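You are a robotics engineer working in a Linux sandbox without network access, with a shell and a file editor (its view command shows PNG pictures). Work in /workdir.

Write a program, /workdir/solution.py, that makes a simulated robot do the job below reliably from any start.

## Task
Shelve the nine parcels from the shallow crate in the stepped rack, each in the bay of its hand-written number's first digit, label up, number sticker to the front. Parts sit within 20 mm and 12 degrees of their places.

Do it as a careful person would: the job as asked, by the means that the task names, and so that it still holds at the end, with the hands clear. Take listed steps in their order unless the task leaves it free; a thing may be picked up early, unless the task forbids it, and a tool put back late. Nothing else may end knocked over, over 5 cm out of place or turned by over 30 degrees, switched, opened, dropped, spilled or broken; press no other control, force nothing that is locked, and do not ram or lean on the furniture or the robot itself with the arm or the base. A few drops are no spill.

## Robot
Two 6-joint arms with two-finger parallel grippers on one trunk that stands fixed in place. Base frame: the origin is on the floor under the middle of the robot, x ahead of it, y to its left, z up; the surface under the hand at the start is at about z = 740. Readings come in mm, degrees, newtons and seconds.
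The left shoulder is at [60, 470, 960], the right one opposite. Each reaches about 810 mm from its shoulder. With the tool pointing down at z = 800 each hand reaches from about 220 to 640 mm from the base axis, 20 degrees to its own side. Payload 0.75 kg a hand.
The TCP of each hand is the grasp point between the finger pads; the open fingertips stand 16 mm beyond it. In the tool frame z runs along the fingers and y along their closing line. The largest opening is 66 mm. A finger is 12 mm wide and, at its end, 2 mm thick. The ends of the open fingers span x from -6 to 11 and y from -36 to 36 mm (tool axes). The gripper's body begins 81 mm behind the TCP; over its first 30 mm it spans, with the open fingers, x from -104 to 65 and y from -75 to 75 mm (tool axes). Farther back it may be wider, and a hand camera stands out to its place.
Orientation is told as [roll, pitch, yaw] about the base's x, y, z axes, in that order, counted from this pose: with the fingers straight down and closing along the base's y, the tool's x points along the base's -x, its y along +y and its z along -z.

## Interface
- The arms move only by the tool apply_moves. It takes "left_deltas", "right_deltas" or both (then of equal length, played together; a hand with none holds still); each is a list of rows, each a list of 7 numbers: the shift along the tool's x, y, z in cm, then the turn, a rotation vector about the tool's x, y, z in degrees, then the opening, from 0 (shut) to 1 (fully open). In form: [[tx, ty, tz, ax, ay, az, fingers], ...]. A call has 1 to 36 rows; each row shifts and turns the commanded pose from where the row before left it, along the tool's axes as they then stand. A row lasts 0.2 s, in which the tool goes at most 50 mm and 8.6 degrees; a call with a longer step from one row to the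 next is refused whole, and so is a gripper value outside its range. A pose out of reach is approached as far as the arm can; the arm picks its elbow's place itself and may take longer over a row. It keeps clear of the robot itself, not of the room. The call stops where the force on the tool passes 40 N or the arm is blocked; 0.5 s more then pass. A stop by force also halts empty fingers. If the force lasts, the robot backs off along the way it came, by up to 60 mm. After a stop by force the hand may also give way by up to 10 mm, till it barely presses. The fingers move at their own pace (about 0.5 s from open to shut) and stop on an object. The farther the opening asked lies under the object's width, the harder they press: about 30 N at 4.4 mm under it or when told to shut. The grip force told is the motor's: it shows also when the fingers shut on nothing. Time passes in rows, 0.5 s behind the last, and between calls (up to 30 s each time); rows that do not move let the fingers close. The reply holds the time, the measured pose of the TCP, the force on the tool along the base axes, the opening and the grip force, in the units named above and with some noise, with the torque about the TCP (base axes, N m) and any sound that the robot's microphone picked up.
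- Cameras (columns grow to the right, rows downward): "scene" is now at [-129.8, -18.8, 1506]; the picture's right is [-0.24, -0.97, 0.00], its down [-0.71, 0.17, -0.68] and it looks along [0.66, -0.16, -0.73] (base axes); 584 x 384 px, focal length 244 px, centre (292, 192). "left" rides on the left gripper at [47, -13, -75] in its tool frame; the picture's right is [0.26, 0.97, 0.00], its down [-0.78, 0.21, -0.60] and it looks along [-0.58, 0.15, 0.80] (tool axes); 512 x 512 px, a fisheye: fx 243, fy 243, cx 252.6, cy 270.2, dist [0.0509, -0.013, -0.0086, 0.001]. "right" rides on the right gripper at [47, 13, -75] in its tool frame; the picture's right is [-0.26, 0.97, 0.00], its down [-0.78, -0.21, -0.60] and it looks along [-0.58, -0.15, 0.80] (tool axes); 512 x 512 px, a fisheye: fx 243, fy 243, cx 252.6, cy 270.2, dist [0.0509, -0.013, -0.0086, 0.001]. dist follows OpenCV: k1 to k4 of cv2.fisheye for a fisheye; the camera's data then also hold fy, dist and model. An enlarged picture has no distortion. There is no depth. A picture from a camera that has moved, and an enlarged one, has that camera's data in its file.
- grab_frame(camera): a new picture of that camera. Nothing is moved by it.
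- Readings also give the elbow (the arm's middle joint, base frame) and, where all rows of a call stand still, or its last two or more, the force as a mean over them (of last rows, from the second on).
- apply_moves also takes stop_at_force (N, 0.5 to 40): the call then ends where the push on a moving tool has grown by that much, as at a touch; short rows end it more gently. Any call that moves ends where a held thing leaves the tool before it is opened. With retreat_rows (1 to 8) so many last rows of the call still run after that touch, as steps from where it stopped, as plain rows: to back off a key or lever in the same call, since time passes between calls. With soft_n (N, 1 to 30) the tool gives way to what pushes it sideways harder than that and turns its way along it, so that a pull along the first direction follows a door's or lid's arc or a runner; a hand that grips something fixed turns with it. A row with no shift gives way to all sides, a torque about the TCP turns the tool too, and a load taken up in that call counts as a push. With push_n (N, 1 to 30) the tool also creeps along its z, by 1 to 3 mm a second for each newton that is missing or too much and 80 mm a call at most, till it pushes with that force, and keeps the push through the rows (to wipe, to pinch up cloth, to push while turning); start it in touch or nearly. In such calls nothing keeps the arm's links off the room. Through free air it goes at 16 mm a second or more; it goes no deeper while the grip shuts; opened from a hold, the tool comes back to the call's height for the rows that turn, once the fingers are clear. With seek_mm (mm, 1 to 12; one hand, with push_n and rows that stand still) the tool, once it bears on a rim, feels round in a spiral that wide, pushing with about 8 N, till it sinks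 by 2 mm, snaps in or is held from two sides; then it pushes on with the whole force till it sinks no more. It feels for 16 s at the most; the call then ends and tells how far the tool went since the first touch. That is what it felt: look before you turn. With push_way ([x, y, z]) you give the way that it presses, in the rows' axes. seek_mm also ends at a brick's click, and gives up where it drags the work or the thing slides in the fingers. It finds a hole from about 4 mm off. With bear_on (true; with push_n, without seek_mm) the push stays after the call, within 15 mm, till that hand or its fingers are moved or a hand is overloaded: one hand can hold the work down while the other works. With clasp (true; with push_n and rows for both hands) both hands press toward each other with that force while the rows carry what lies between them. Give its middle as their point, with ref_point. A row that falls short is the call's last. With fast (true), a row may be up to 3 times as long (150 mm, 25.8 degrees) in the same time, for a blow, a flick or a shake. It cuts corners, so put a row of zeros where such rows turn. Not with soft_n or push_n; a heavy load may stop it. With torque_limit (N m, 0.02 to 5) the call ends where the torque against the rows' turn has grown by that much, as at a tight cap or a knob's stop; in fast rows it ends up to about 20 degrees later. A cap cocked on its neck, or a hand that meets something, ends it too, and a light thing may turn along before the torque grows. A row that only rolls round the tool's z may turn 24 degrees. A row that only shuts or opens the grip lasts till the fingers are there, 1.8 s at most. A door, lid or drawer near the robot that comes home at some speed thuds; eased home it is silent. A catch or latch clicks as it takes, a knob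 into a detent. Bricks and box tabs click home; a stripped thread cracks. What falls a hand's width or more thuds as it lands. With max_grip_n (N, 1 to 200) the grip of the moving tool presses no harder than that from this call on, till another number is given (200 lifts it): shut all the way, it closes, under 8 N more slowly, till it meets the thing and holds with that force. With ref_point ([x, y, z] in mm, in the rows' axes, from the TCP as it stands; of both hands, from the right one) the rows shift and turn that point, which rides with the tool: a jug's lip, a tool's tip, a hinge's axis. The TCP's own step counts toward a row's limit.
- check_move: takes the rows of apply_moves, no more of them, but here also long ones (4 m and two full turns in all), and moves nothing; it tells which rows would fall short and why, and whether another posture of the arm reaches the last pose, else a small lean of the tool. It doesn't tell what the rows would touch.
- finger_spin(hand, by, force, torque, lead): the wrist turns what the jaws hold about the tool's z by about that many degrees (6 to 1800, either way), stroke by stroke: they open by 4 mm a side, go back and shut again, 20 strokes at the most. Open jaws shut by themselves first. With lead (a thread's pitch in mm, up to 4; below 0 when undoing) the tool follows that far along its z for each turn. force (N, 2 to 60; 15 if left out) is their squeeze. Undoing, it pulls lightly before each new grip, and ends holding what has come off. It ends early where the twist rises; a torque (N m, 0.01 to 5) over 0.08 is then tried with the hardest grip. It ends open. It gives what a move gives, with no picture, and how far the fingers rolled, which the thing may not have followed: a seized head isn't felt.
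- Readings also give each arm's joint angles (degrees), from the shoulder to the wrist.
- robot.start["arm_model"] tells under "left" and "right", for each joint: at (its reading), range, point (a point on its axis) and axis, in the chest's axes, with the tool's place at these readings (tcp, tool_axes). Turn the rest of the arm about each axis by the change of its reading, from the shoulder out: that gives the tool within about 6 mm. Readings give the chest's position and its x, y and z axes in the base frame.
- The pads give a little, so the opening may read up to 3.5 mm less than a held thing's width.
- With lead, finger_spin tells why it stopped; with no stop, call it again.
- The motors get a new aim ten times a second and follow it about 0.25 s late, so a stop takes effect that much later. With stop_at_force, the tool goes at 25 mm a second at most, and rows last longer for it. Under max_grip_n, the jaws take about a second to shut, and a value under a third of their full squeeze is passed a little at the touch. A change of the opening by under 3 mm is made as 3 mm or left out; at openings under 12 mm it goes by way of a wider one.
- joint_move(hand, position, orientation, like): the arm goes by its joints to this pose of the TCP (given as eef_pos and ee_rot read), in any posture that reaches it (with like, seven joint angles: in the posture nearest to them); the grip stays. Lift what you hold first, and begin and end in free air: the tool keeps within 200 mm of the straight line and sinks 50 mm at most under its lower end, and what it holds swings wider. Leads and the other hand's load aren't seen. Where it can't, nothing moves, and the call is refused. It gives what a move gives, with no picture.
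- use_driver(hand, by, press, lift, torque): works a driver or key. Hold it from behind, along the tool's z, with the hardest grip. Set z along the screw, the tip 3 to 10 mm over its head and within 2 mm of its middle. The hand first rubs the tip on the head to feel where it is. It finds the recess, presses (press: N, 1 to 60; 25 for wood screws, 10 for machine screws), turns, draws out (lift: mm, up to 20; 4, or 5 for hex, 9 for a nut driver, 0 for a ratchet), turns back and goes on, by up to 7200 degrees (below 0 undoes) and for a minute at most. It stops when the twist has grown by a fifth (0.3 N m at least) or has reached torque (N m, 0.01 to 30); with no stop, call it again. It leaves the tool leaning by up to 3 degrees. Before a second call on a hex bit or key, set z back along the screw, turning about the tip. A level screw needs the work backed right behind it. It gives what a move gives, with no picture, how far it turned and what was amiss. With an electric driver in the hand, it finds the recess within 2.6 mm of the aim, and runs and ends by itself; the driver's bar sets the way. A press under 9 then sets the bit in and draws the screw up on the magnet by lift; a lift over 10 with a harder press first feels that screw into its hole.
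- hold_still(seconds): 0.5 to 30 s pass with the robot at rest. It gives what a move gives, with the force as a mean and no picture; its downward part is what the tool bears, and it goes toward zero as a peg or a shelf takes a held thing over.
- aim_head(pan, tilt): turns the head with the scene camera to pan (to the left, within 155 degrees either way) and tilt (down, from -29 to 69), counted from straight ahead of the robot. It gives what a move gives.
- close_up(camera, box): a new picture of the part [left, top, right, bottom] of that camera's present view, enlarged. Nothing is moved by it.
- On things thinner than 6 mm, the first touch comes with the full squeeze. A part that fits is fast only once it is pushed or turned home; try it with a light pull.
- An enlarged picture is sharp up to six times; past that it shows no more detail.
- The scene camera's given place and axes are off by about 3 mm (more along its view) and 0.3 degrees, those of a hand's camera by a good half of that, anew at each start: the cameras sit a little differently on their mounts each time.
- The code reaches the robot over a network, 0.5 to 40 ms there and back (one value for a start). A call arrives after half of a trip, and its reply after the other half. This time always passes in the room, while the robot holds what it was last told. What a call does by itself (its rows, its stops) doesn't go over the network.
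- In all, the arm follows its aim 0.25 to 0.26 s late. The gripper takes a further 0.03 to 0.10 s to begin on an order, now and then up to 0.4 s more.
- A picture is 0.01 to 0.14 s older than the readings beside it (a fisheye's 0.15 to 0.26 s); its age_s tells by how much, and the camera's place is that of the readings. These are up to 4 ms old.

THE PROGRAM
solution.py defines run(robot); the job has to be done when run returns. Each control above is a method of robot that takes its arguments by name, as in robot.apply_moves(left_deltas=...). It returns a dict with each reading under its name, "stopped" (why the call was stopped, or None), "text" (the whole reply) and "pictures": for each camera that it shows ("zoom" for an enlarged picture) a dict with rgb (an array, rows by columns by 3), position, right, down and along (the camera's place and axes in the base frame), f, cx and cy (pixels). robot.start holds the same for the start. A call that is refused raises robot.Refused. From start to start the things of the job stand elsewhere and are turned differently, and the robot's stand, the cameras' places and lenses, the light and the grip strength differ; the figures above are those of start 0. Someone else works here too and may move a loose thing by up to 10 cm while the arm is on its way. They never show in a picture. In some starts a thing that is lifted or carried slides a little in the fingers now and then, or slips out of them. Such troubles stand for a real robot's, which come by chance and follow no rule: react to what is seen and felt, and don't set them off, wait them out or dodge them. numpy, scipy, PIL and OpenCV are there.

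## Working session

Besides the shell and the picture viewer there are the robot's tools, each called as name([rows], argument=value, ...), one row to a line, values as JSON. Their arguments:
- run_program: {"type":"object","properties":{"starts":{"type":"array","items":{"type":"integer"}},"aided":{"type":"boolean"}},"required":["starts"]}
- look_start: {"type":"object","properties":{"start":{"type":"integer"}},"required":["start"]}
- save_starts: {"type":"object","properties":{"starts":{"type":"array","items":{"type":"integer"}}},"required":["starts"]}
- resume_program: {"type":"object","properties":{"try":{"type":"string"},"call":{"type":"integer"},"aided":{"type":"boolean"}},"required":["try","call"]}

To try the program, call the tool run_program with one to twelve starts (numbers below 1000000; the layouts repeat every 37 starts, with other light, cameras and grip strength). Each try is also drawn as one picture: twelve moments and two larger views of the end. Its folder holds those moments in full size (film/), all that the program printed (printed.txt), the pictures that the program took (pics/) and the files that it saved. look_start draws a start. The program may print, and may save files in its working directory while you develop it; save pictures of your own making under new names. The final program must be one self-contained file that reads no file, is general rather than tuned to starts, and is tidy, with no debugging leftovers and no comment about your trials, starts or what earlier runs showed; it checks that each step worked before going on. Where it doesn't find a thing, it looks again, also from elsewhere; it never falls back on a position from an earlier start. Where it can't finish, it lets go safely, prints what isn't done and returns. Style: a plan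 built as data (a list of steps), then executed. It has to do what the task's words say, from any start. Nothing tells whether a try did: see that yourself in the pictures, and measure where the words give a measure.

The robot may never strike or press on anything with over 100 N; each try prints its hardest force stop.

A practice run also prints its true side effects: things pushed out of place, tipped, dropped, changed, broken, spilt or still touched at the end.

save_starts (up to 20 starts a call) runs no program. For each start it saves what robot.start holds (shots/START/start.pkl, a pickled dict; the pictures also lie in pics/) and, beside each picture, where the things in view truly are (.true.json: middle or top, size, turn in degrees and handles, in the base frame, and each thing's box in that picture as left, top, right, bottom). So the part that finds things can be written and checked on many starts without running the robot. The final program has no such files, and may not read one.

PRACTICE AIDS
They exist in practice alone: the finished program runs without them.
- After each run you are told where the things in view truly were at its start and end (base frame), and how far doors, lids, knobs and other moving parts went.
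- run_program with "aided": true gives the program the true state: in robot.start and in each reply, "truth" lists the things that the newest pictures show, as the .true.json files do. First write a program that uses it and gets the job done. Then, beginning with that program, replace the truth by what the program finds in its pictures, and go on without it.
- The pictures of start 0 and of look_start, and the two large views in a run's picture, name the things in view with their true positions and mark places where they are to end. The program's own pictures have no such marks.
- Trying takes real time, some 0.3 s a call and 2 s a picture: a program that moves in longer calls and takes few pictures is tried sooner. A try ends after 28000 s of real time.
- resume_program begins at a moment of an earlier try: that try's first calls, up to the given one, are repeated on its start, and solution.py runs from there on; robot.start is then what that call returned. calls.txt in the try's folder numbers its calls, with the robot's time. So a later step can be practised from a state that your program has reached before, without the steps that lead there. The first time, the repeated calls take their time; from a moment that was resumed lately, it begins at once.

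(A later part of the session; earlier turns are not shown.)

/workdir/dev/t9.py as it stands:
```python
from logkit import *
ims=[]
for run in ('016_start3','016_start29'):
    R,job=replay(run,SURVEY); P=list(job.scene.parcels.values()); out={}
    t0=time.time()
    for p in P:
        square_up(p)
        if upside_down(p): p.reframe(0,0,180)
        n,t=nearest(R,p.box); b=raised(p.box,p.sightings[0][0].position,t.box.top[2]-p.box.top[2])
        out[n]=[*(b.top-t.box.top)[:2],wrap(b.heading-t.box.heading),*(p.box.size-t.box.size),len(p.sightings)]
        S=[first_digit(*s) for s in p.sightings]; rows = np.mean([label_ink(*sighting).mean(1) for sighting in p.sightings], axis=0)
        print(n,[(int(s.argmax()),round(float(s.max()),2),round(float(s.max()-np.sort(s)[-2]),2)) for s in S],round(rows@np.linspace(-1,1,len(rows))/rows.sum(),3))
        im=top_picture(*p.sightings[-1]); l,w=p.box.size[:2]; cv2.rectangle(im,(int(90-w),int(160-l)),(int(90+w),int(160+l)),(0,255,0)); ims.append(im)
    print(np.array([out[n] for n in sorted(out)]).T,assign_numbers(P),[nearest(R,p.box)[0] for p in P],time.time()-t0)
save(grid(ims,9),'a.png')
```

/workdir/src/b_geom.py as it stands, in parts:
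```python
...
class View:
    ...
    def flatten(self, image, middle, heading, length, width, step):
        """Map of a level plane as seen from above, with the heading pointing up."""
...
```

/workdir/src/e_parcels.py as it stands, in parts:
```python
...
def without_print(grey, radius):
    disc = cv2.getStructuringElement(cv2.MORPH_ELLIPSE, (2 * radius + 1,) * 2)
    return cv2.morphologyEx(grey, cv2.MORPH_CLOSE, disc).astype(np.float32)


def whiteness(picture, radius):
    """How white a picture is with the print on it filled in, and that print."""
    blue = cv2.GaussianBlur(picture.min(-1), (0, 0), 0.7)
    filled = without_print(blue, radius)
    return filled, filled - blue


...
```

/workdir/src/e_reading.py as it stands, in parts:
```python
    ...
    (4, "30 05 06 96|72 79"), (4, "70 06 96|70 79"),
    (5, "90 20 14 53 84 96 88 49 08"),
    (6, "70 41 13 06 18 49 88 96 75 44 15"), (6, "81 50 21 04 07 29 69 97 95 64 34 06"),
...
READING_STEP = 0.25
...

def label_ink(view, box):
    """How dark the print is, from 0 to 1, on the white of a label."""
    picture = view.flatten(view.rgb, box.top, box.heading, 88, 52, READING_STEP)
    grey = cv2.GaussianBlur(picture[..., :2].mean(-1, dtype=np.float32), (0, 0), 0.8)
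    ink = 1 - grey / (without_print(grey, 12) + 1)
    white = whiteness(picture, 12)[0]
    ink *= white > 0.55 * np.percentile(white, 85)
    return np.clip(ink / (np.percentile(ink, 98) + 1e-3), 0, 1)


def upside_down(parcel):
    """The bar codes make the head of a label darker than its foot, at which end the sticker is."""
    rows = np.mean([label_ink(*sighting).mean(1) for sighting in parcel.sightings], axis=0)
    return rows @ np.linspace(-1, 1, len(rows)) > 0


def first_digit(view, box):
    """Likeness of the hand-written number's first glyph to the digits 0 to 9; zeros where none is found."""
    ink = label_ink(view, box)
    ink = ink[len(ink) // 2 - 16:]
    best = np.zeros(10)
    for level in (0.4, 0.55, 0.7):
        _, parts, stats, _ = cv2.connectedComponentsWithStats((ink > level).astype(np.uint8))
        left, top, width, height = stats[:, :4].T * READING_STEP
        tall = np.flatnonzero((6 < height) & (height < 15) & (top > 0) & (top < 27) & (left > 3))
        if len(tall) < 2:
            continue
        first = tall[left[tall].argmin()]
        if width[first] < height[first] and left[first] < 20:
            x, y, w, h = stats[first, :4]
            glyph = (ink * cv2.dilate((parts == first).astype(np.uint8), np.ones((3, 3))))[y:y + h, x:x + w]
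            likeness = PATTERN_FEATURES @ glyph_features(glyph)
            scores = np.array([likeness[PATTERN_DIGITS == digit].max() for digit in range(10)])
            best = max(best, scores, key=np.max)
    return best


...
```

View /workdir/pics/a.png

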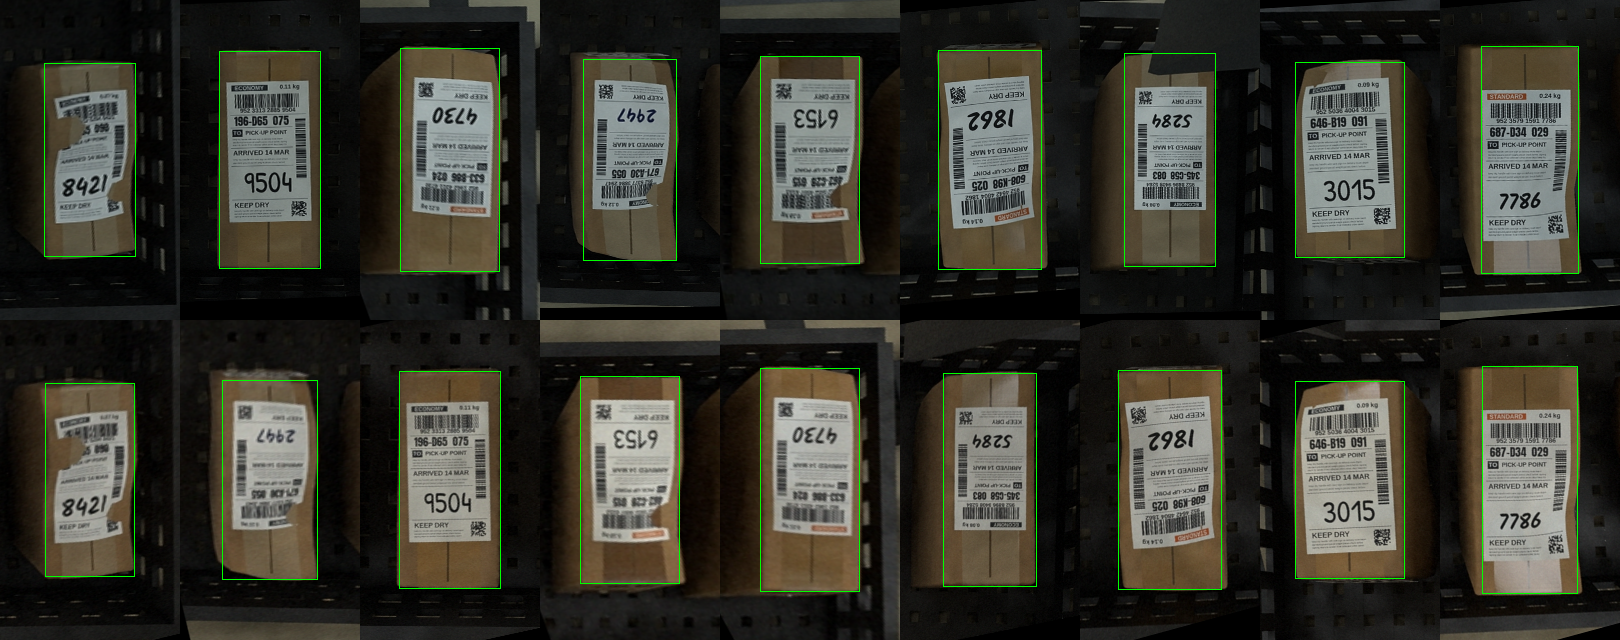

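```bash
cd /workdir && python - <<'E'
s=open('/workdir/src/e_reading.py').read()
a=s.index('def label_ink'); b=s.index('def first_digit')
s=s[:a]+'''def label_ink(view, box):
    """Where on a parcel's top the label is, and how dark its print, from 0 to 1."""
    picture = view.flatten(view.rgb, box.top, box.heading, 96, 52, READING_STEP)
    grey = cv2.GaussianBlur(picture[..., :2].mean(-1, dtype=np.float32), (0, 0), 0.8)
    white = whiteness(picture, 12)[0]
    paper = white > 0.55 * np.percentile(white, 85)
    ink = paper * (1 - grey / (without_print(grey, 12) + 1))
    return paper, np.clip(ink / (np.percentile(ink, 98) + 1e-3), 0, 1)


def upside_down(parcel):
    """The bar codes make the head of a label darker than its foot, at which end the sticker is."""
    paper, ink = np.median([label_ink(*sighting) for sighting in parcel.sightings], axis=0).mean(-1)
    rows = np.arange(len(ink))
    printed = np.flatnonzero(ink > 0.25 * np.percentile(ink, 75))
    print(round((rows @ ink / ink.sum() - (printed[0] + printed[-1]) / 2) / 4, 1), end=' ')
    return rows @ ink / ink.sum() > (printed[0] + printed[-1]) / 2


'''+s[b:]
s=s.replace("ink = label_ink(view, box)\n    ink = ink[len(ink) // 2 - 16:]","ink = label_ink(view, box)[1]\n    ink = ink[len(ink) // 2 - 16:]")
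open('/workdir/src/e_reading.py','w').write(s)
s=open('/workdir/dev/t9.py').read()
s=s.replace("; rows = np.mean([label_ink(*sighting).mean(1) for sighting in p.sightings], axis=0)","").replace(",round(rows@np.linspace(-1,1,len(rows))/rows.sum(),3)","")
s=s.replace("ims.append(im)","ims.append((np.median([label_ink(*s)[1] for s in p.sightings],0)*255).astype(np.uint8))")
open('/workdir/dev/t9.py','w').write(s)
E
python dev/t9.py | grep -v 'plates\|labels'
```

```text
3.4 8 [(7, 0.81, 0.01), (0, 0.74, 0.01), (1, 0.96, 0.28), (0, 0.0, 0.0), (0, 0.0, 0.0), (8, 0.83, 0.03)]
-2.3 9 [(9, 0.93, 0.14), (0, 0.0, 0.0), (0, 0.0, 0.0), (9, 0.94, 0.12), (0, 0.0, 0.0), (9, 0.92, 0.14), (0, 0.0, 0.0), (9, 0.93, 0.14)]
-1.7 4 [(4, 0.93, 0.07), (0, 0.0, 0.0), (0, 0.0, 0.0), (4, 0.94, 0.07), (9, 0.84, 0.04), (4, 0.83, 0.05), (4, 0.84, 0.07), (4, 0.95, 0.07)]
2.4 2 [(2, 0.87, 0.06), (8, 0.84, 0.04), (0, 0.0, 0.0), (2, 0.85, 0.02), (8, 0.81, 0.04), (2, 0.84, 0.02), (8, 0.82, 0.05), (2, 0.95, 0.11)]
0.9 6 [(8, 0.88, 0.06), (0, 0.0, 0.0), (0, 0.0, 0.0), (8, 0.82, 0.01), (8, 0.78, 0.05), (8, 0.86, 0.05), (0, 0.0, 0.0), (8, 0.88, 0.05)]
0.8 1 [(8, 0.85, 0.05), (0, 0.0, 0.0), (0, 0.0, 0.0), (1, 0.96, 0.3), (0, 0.0, 0.0), (8, 0.83, 0.04), (8, 0.8, 0.04), (1, 0.96, 0.29)]
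2.9 5 [(0, 0.0, 0.0), (0, 0.0, 0.0), (0, 0.0, 0.0), (5, 0.92, 0.04), (0, 0.0, 0.0), (0, 0.0, 0.0), (0, 0.0, 0.0), (5, 0.93, 0.03)]
0.2 3 [(0, 0.0, 0.0), (0, 0.0, 0.0), (0, 0.0, 0.0), (0, 0.0, 0.0), (0, 0.0, 0.0), (0, 0.0, 0.0), (0, 0.0, 0.0), (0, 0.0, 0.0)]
3.1 7 [(7, 0.92, 0.14), (0, 0.0, 0.0), (0, 0.0, 0.0), (7, 0.96, 0.18), (8, 0.84, 0.04), (0, 0.0, 0.0), (7, 0.88, 0.1), (7, 0.97, 0.17)]
[[ -0.27  -0.77  -0.07   0.67  -1.6   -0.03  -0.5   -0.89   0.28]
 [ -0.     2.28   0.61   0.93   0.76   0.67   2.64   0.9    1.06]
 [178.8    0.36 179.     1.31   0.   179.42  -0.81 177.47   0.  ]
 [ -1.23  -2.49  -1.03  -1.06  -0.94  -1.06  -0.07  -0.39  -0.63]
 [ -2.33  -2.16  -0.75  -1.51  -1.14  -3.14  -6.94  -3.97  -1.14]
 [  3.31   2.55   3.26   2.72   3.86   2.87   3.18   1.33   3.49]
 [  8.     8.     8.     8.     8.     8.     8.     6.     8.  ]] ([3, 9, 4, 2, 8, 1, 5, 6, 7], np.float64(0.02285660255741817)) [8, 9, 4, 2, 6, 1, 5, 3, 7] 5.639013767242432
6.3 8 [(0, 0.0, 0.0), (0, 0.0, 0.0), (0, 0.0, 0.0), (8, 0.82, 0.03)]
1.2 2 [(8, 0.85, 0.0), (8, 0.84, 0.05), (0, 0.0, 0.0), (2, 0.86, 0.02), (8, 0.81, 0.06), (8, 0.84, 0.04), (8, 0.84, 0.04), (2, 0.92, 0.1)]
-2.4 9 [(9, 0.9, 0.12), (0, 0.0, 0.0), (0, 0.0, 0.0), (9, 0.93, 0.14), (9, 0.87, 0.07), (0, 0.0, 0.0), (0, 0.0, 0.0), (9, 0.93, 0.14)]
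0.3 6 [(8, 0.87, 0.03), (0, 0.0, 0.0), (0, 0.0, 0.0), (8, 0.81, 0.04), (0, 0.0, 0.0), (0, 0.0, 0.0), (0, 0.0, 0.0), (8, 0.82, 0.0)]
-1.6 4 [(4, 0.9, 0.1), (0, 0.0, 0.0), (0, 0.0, 0.0), (4, 0.94, 0.07), (1, 0.79, 0.0), (4, 0.82, 0.06), (7, 0.83, 0.06), (4, 0.94, 0.07)]
2.4 5 [(0, 0.0, 0.0), (0, 0.0, 0.0), (0, 0.0, 0.0), (5, 0.92, 0.03), (0, 0.0, 0.0), (5, 0.82, 0.0), (8, 0.8, 0.04), (5, 0.93, 0.03)]
-0.1 1 [(1, 0.94, 0.17), (1, 0.85, 0.11), (3, 0.83, 0.01), (1, 0.96, 0.19), (1, 0.96, 0.25), (1, 0.94, 0.18), (1, 0.87, 0.11), (1, 0.96, 0.18)]
-0.7 3 [(3, 0.96, 0.09), (0, 0.0, 0.0), (0, 0.0, 0.0), (3, 0.97, 0.08), (3, 0.85, 0.09), (0, 0.0, 0.0), (3, 0.7, 0.03), (3, 0.97, 0.09)]
3.1 7 [(7, 0.86, 0.12), (0, 0.0, 0.0), (0, 0.0, 0.0), (7, 0.95, 0.16), (0, 0.0, 0.0), (7, 0.84, 0.06), (7, 0.83, 0.03), (7, 0.96, 0.17)]
[[ -1.29  -0.57  -1.75  -0.09  -2.14  -0.98  -1.01  -0.52   0.15]
 [ -2.15  -0.76  -2.5   -3.38  -0.94  -3.14   0.1   -2.31  -2.13]
 [ -1.01  -0.09  -1.18   0.96   0.   179.2   -0.93 177.9    0.22]
 [ -1.84  -3.67  -0.63  -1.1   -0.22  -1.44  -0.09  -0.84  -0.79]
 [ -2.36  -1.95  -0.96  -1.8   -0.67  -3.25  -7.11  -4.48  -1.15]
 [  4.37   3.6    2.9    3.48   5.24   3.88   3.87   2.02   4.46]
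 [  8.     8.     8.     8.     8.     8.     8.     4.     8.  ]] ([6, 2, 9, 8, 4, 5, 1, 3, 7], np.float64(0.3939307779073715)) [8, 2, 9, 6, 4, 5, 1, 3, 7] 5.529136419296265
```

View /workdir/pics/a.png

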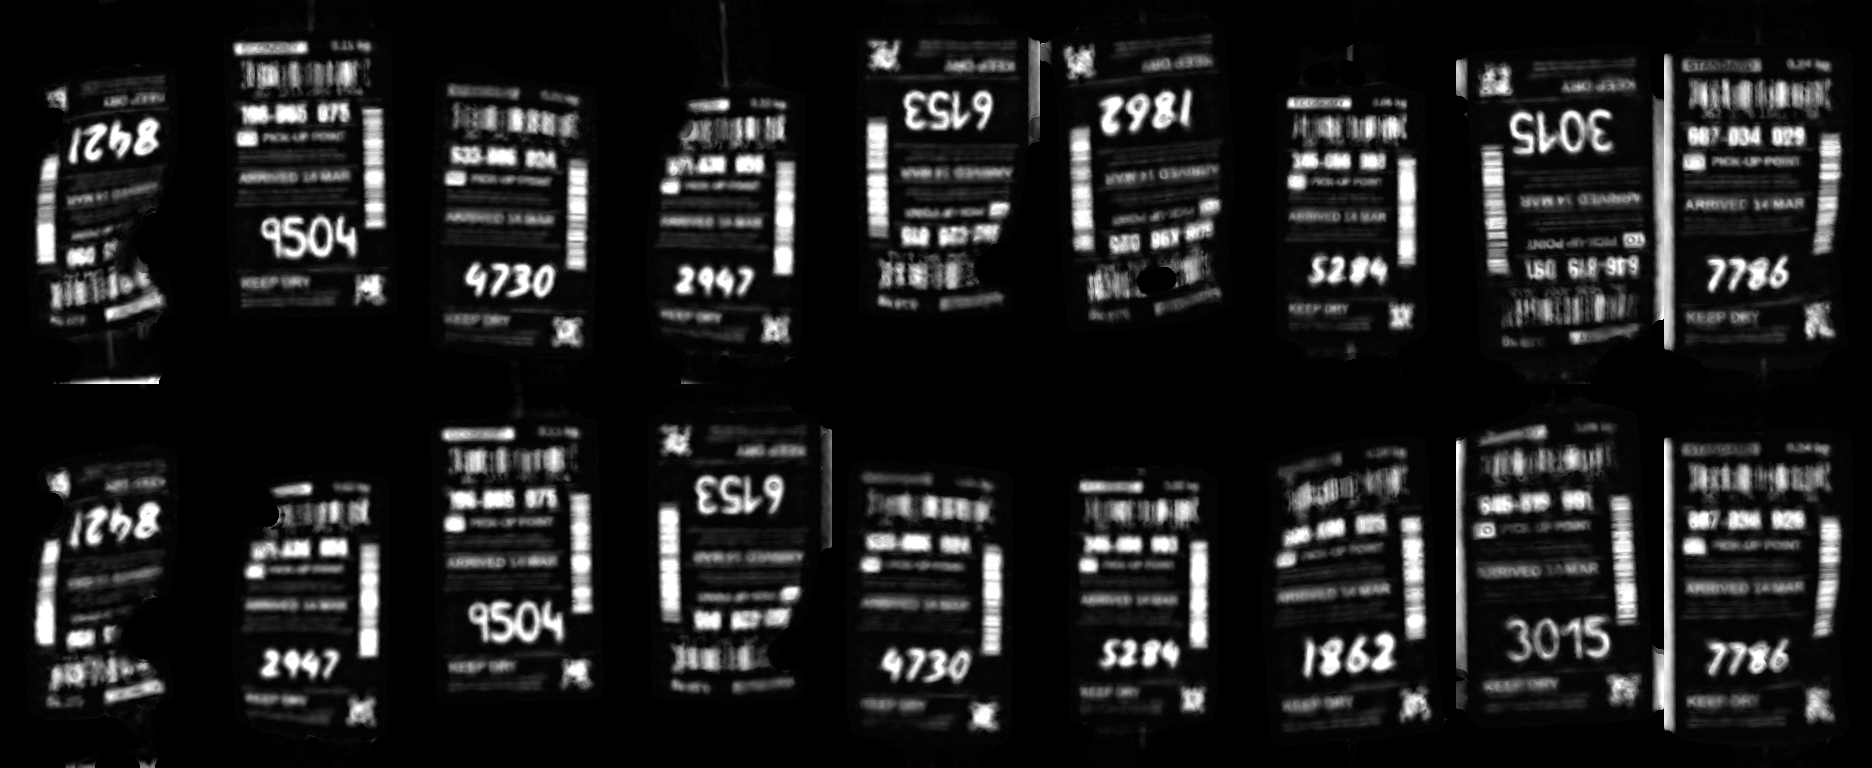

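```bash
cd /workdir && python - <<'E'
s=open('/workdir/src/e_reading.py').read()
a=s.index('def label_ink'); b=s.index('def first_digit')
s=s[:a]+'''def label_ink(view, box):
    """How dark the print is, from 0 to 1, on the white of a label."""
    picture = view.flatten(view.rgb, box.top, box.heading, 96, 52, READING_STEP)
    grey = cv2.GaussianBlur(picture[..., :2].mean(-1, dtype=np.float32), (0, 0), 0.8)
    white = whiteness(picture, 12)[0]
    ink = ((white > 0.55 * np.percentile(white, 85)) * (1 - grey / (without_print(grey, 12) + 1)))[:, 20:-20]
    return np.clip(ink / (np.percentile(ink, 98) + 1e-3), 0, 1)


def upside_down(parcel):
    """A long bar code runs down the right edge of a label whose foot is at the sticker's end."""
    ink = np.median([label_ink(*sighting) for sighting in parcel.sightings], axis=0).astype(np.float32)
    strips = cv2.blur(ink, (10, 100)).max(0)
    print(round(float(strips[:50].max()),2),round(float(strips[-50:].max()),2),end=' ')
    return strips[:50].max() > strips[-50:].max()


'''+s[b:]
s=s.replace("ink = label_ink(view, box)[1]","ink = label_ink(view, box)").replace("(left > 3))","(left > 0))").replace("left[first] < 20","left[first] < 15")
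s=s.replace('''    (5, "90 20 14 53 84 96 88 49 08"),''','''    (5, "90 20 14 53 84 96 88 49 08"), (5, "90 21 14 65 87 68 39 08"),''')
open('/workdir/src/e_reading.py','w').write(s)
s=open('/workdir/dev/t9.py').read()
s=s.replace("label_ink(*s)[1]","label_ink(*s)").replace("(int(s.argmax()),round(float(s.max()),2),round(float(s.max()-np.sort(s)[-2]),2)) for s in S","f'{s.argmax()}:{s.max():.2f}/{np.argsort(s)[-2]}:{np.sort(s)[-2]:.2f}' for s in S if s.max()")
open('/workdir/dev/t9.py','w').write(s)
E
python dev/t9.py | grep -v 'plates\|labels'
```

```text
0.4 0.76 8 ['8:0.94/9:0.87', '8:0.85/9:0.80', '8:0.95/9:0.91', '8:0.84/9:0.83', '8:0.84/1:0.82', '8:0.94/9:0.91']
0.48 0.81 9 ['9:0.94/4:0.80', '9:0.93/1:0.78', '9:0.93/8:0.79', '9:0.93/1:0.79']
0.37 0.84 4 ['4:0.92/9:0.88', '4:0.94/9:0.86', '9:0.85/4:0.81', '4:0.83/9:0.77', '4:0.84/9:0.77', '4:0.95/9:0.88']
0.9 0.35 2 ['2:0.87/8:0.83', '8:0.85/3:0.80', '2:0.85/8:0.83', '8:0.82/3:0.78', '2:0.85/8:0.83', '8:0.84/3:0.79', '2:0.95/8:0.84']
0.34 0.92 6 ['6:0.96/8:0.87', '6:0.96/8:0.87', '6:0.94/8:0.88', '6:0.95/8:0.87', '6:0.94/8:0.85', '6:0.96/8:0.87']
0.37 0.82 1 ['1:0.96/7:0.75', '1:0.80/8:0.79', '0:0.77/8:0.75', '1:0.97/7:0.76', '7:0.82/1:0.82', '1:0.93/8:0.77', '1:0.81/8:0.78', '1:0.97/7:0.77']
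0.92 0.42 5 ['5:0.88/3:0.87', '5:0.95/3:0.89', '5:0.96/3:0.90']
0.34 0.74 3 ['3:0.95/8:0.88', '3:0.97/8:0.88', '3:0.83/8:0.78', '0:0.89/8:0.84', '3:0.74/8:0.71', '3:0.97/8:0.89']
0.71 0.49 7 ['7:0.92/3:0.77', '7:0.96/2:0.78', '8:0.84/1:0.80', '7:0.88/1:0.78', '7:0.87/8:0.80', '7:0.97/2:0.80']
[[-0.27 -0.77 -0.07  0.67 -1.6  -0.03 -0.5  -0.89  0.28]
 [-0.    2.28  0.61  0.93  0.76  0.67  2.64  0.9   1.06]
 [-1.2   0.36 -1.    1.31  0.   -0.58 -0.81 -2.53  0.  ]
 [-1.23 -2.49 -1.03 -1.06 -0.94 -1.06 -0.07 -0.39 -0.63]
 [-2.33 -2.16 -0.75 -1.51 -1.14 -3.14 -6.94 -3.97 -1.14]
 [ 3.31  2.55  3.26  2.72  3.86  2.87  3.18  1.33  3.49]
 [ 8.    8.    8.    8.    8.    8.    8.    6.    8.  ]] ([8, 9, 4, 2, 6, 1, 5, 3, 7], np.float64(4.68550452561044)) [8, 9, 4, 2, 6, 1, 5, 3, 7] 5.728376150131226
0.41 0.83 8 ['8:0.94/9:0.89', '8:0.82/0:0.80', '8:0.85/9:0.80', '8:0.94/9:0.91']
0.92 0.34 2 ['8:0.85/3:0.84', '8:0.85/3:0.81', '2:0.87/8:0.81', '8:0.81/3:0.75', '8:0.85/3:0.81', '8:0.84/3:0.81', '2:0.91/8:0.82']
0.47 0.86 9 ['9:0.92/8:0.79', '9:0.93/1:0.78', '9:0.88/1:0.81', '9:0.86/1:0.78', '9:0.92/1:0.80']
0.34 0.96 6 ['6:0.93/8:0.86', '6:0.97/8:0.87', '6:0.84/8:0.78', '6:0.92/8:0.84', '6:0.86/8:0.81', '6:0.96/8:0.87']
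0.35 0.88 4 ['4:0.89/9:0.81', '4:0.94/9:0.88', '8:0.79/1:0.77', '7:0.84/8:0.79', '7:0.84/8:0.77', '4:0.94/9:0.87']
0.95 0.41 5 ['5:0.94/3:0.88', '5:0.85/3:0.84', '8:0.79/3:0.74', '5:0.96/3:0.90']
0.36 0.84 1 ['1:0.93/7:0.77', '8:0.83/6:0.79', '3:0.83/7:0.82', '1:0.96/7:0.77', '1:0.96/7:0.70', '1:0.95/8:0.76', '1:0.88/8:0.77', '1:0.97/7:0.78']
0.36 0.86 3 ['3:0.96/8:0.87', '3:0.97/8:0.88', '1:0.68/3:0.67', '3:0.70/9:0.67', '3:0.97/8:0.88']
0.76 0.48 7 ['7:0.87/8:0.74', '7:0.95/2:0.79', '7:0.84/8:0.78', '7:0.83/8:0.81', '7:0.96/2:0.80']
[[-1.29 -0.57 -1.75 -0.09 -2.14 -0.98 -1.01 -0.52  0.15]
 [-2.15 -0.76 -2.5  -3.38 -0.94 -3.14  0.1  -2.31 -2.13]
 [-1.01 -0.09 -1.18  0.96  0.   -0.8  -0.93 -2.1   0.22]
 [-1.84 -3.67 -0.63 -1.1  -0.22 -1.44 -0.09 -0.84 -0.79]
 [-2.36 -1.95 -0.96 -1.8  -0.67 -3.25 -7.11 -4.48 -1.15]
 [ 4.37  3.6   2.9   3.48  5.24  3.88  3.87  2.02  4.46]
 [ 8.    8.    8.    8.    8.    8.    8.    4.    8.  ]] ([8, 2, 9, 6, 4, 5, 1, 3, 7], np.float64(2.800611331127584)) [8, 2, 9, 6, 4, 5, 1, 3, 7] 5.329494476318359
```

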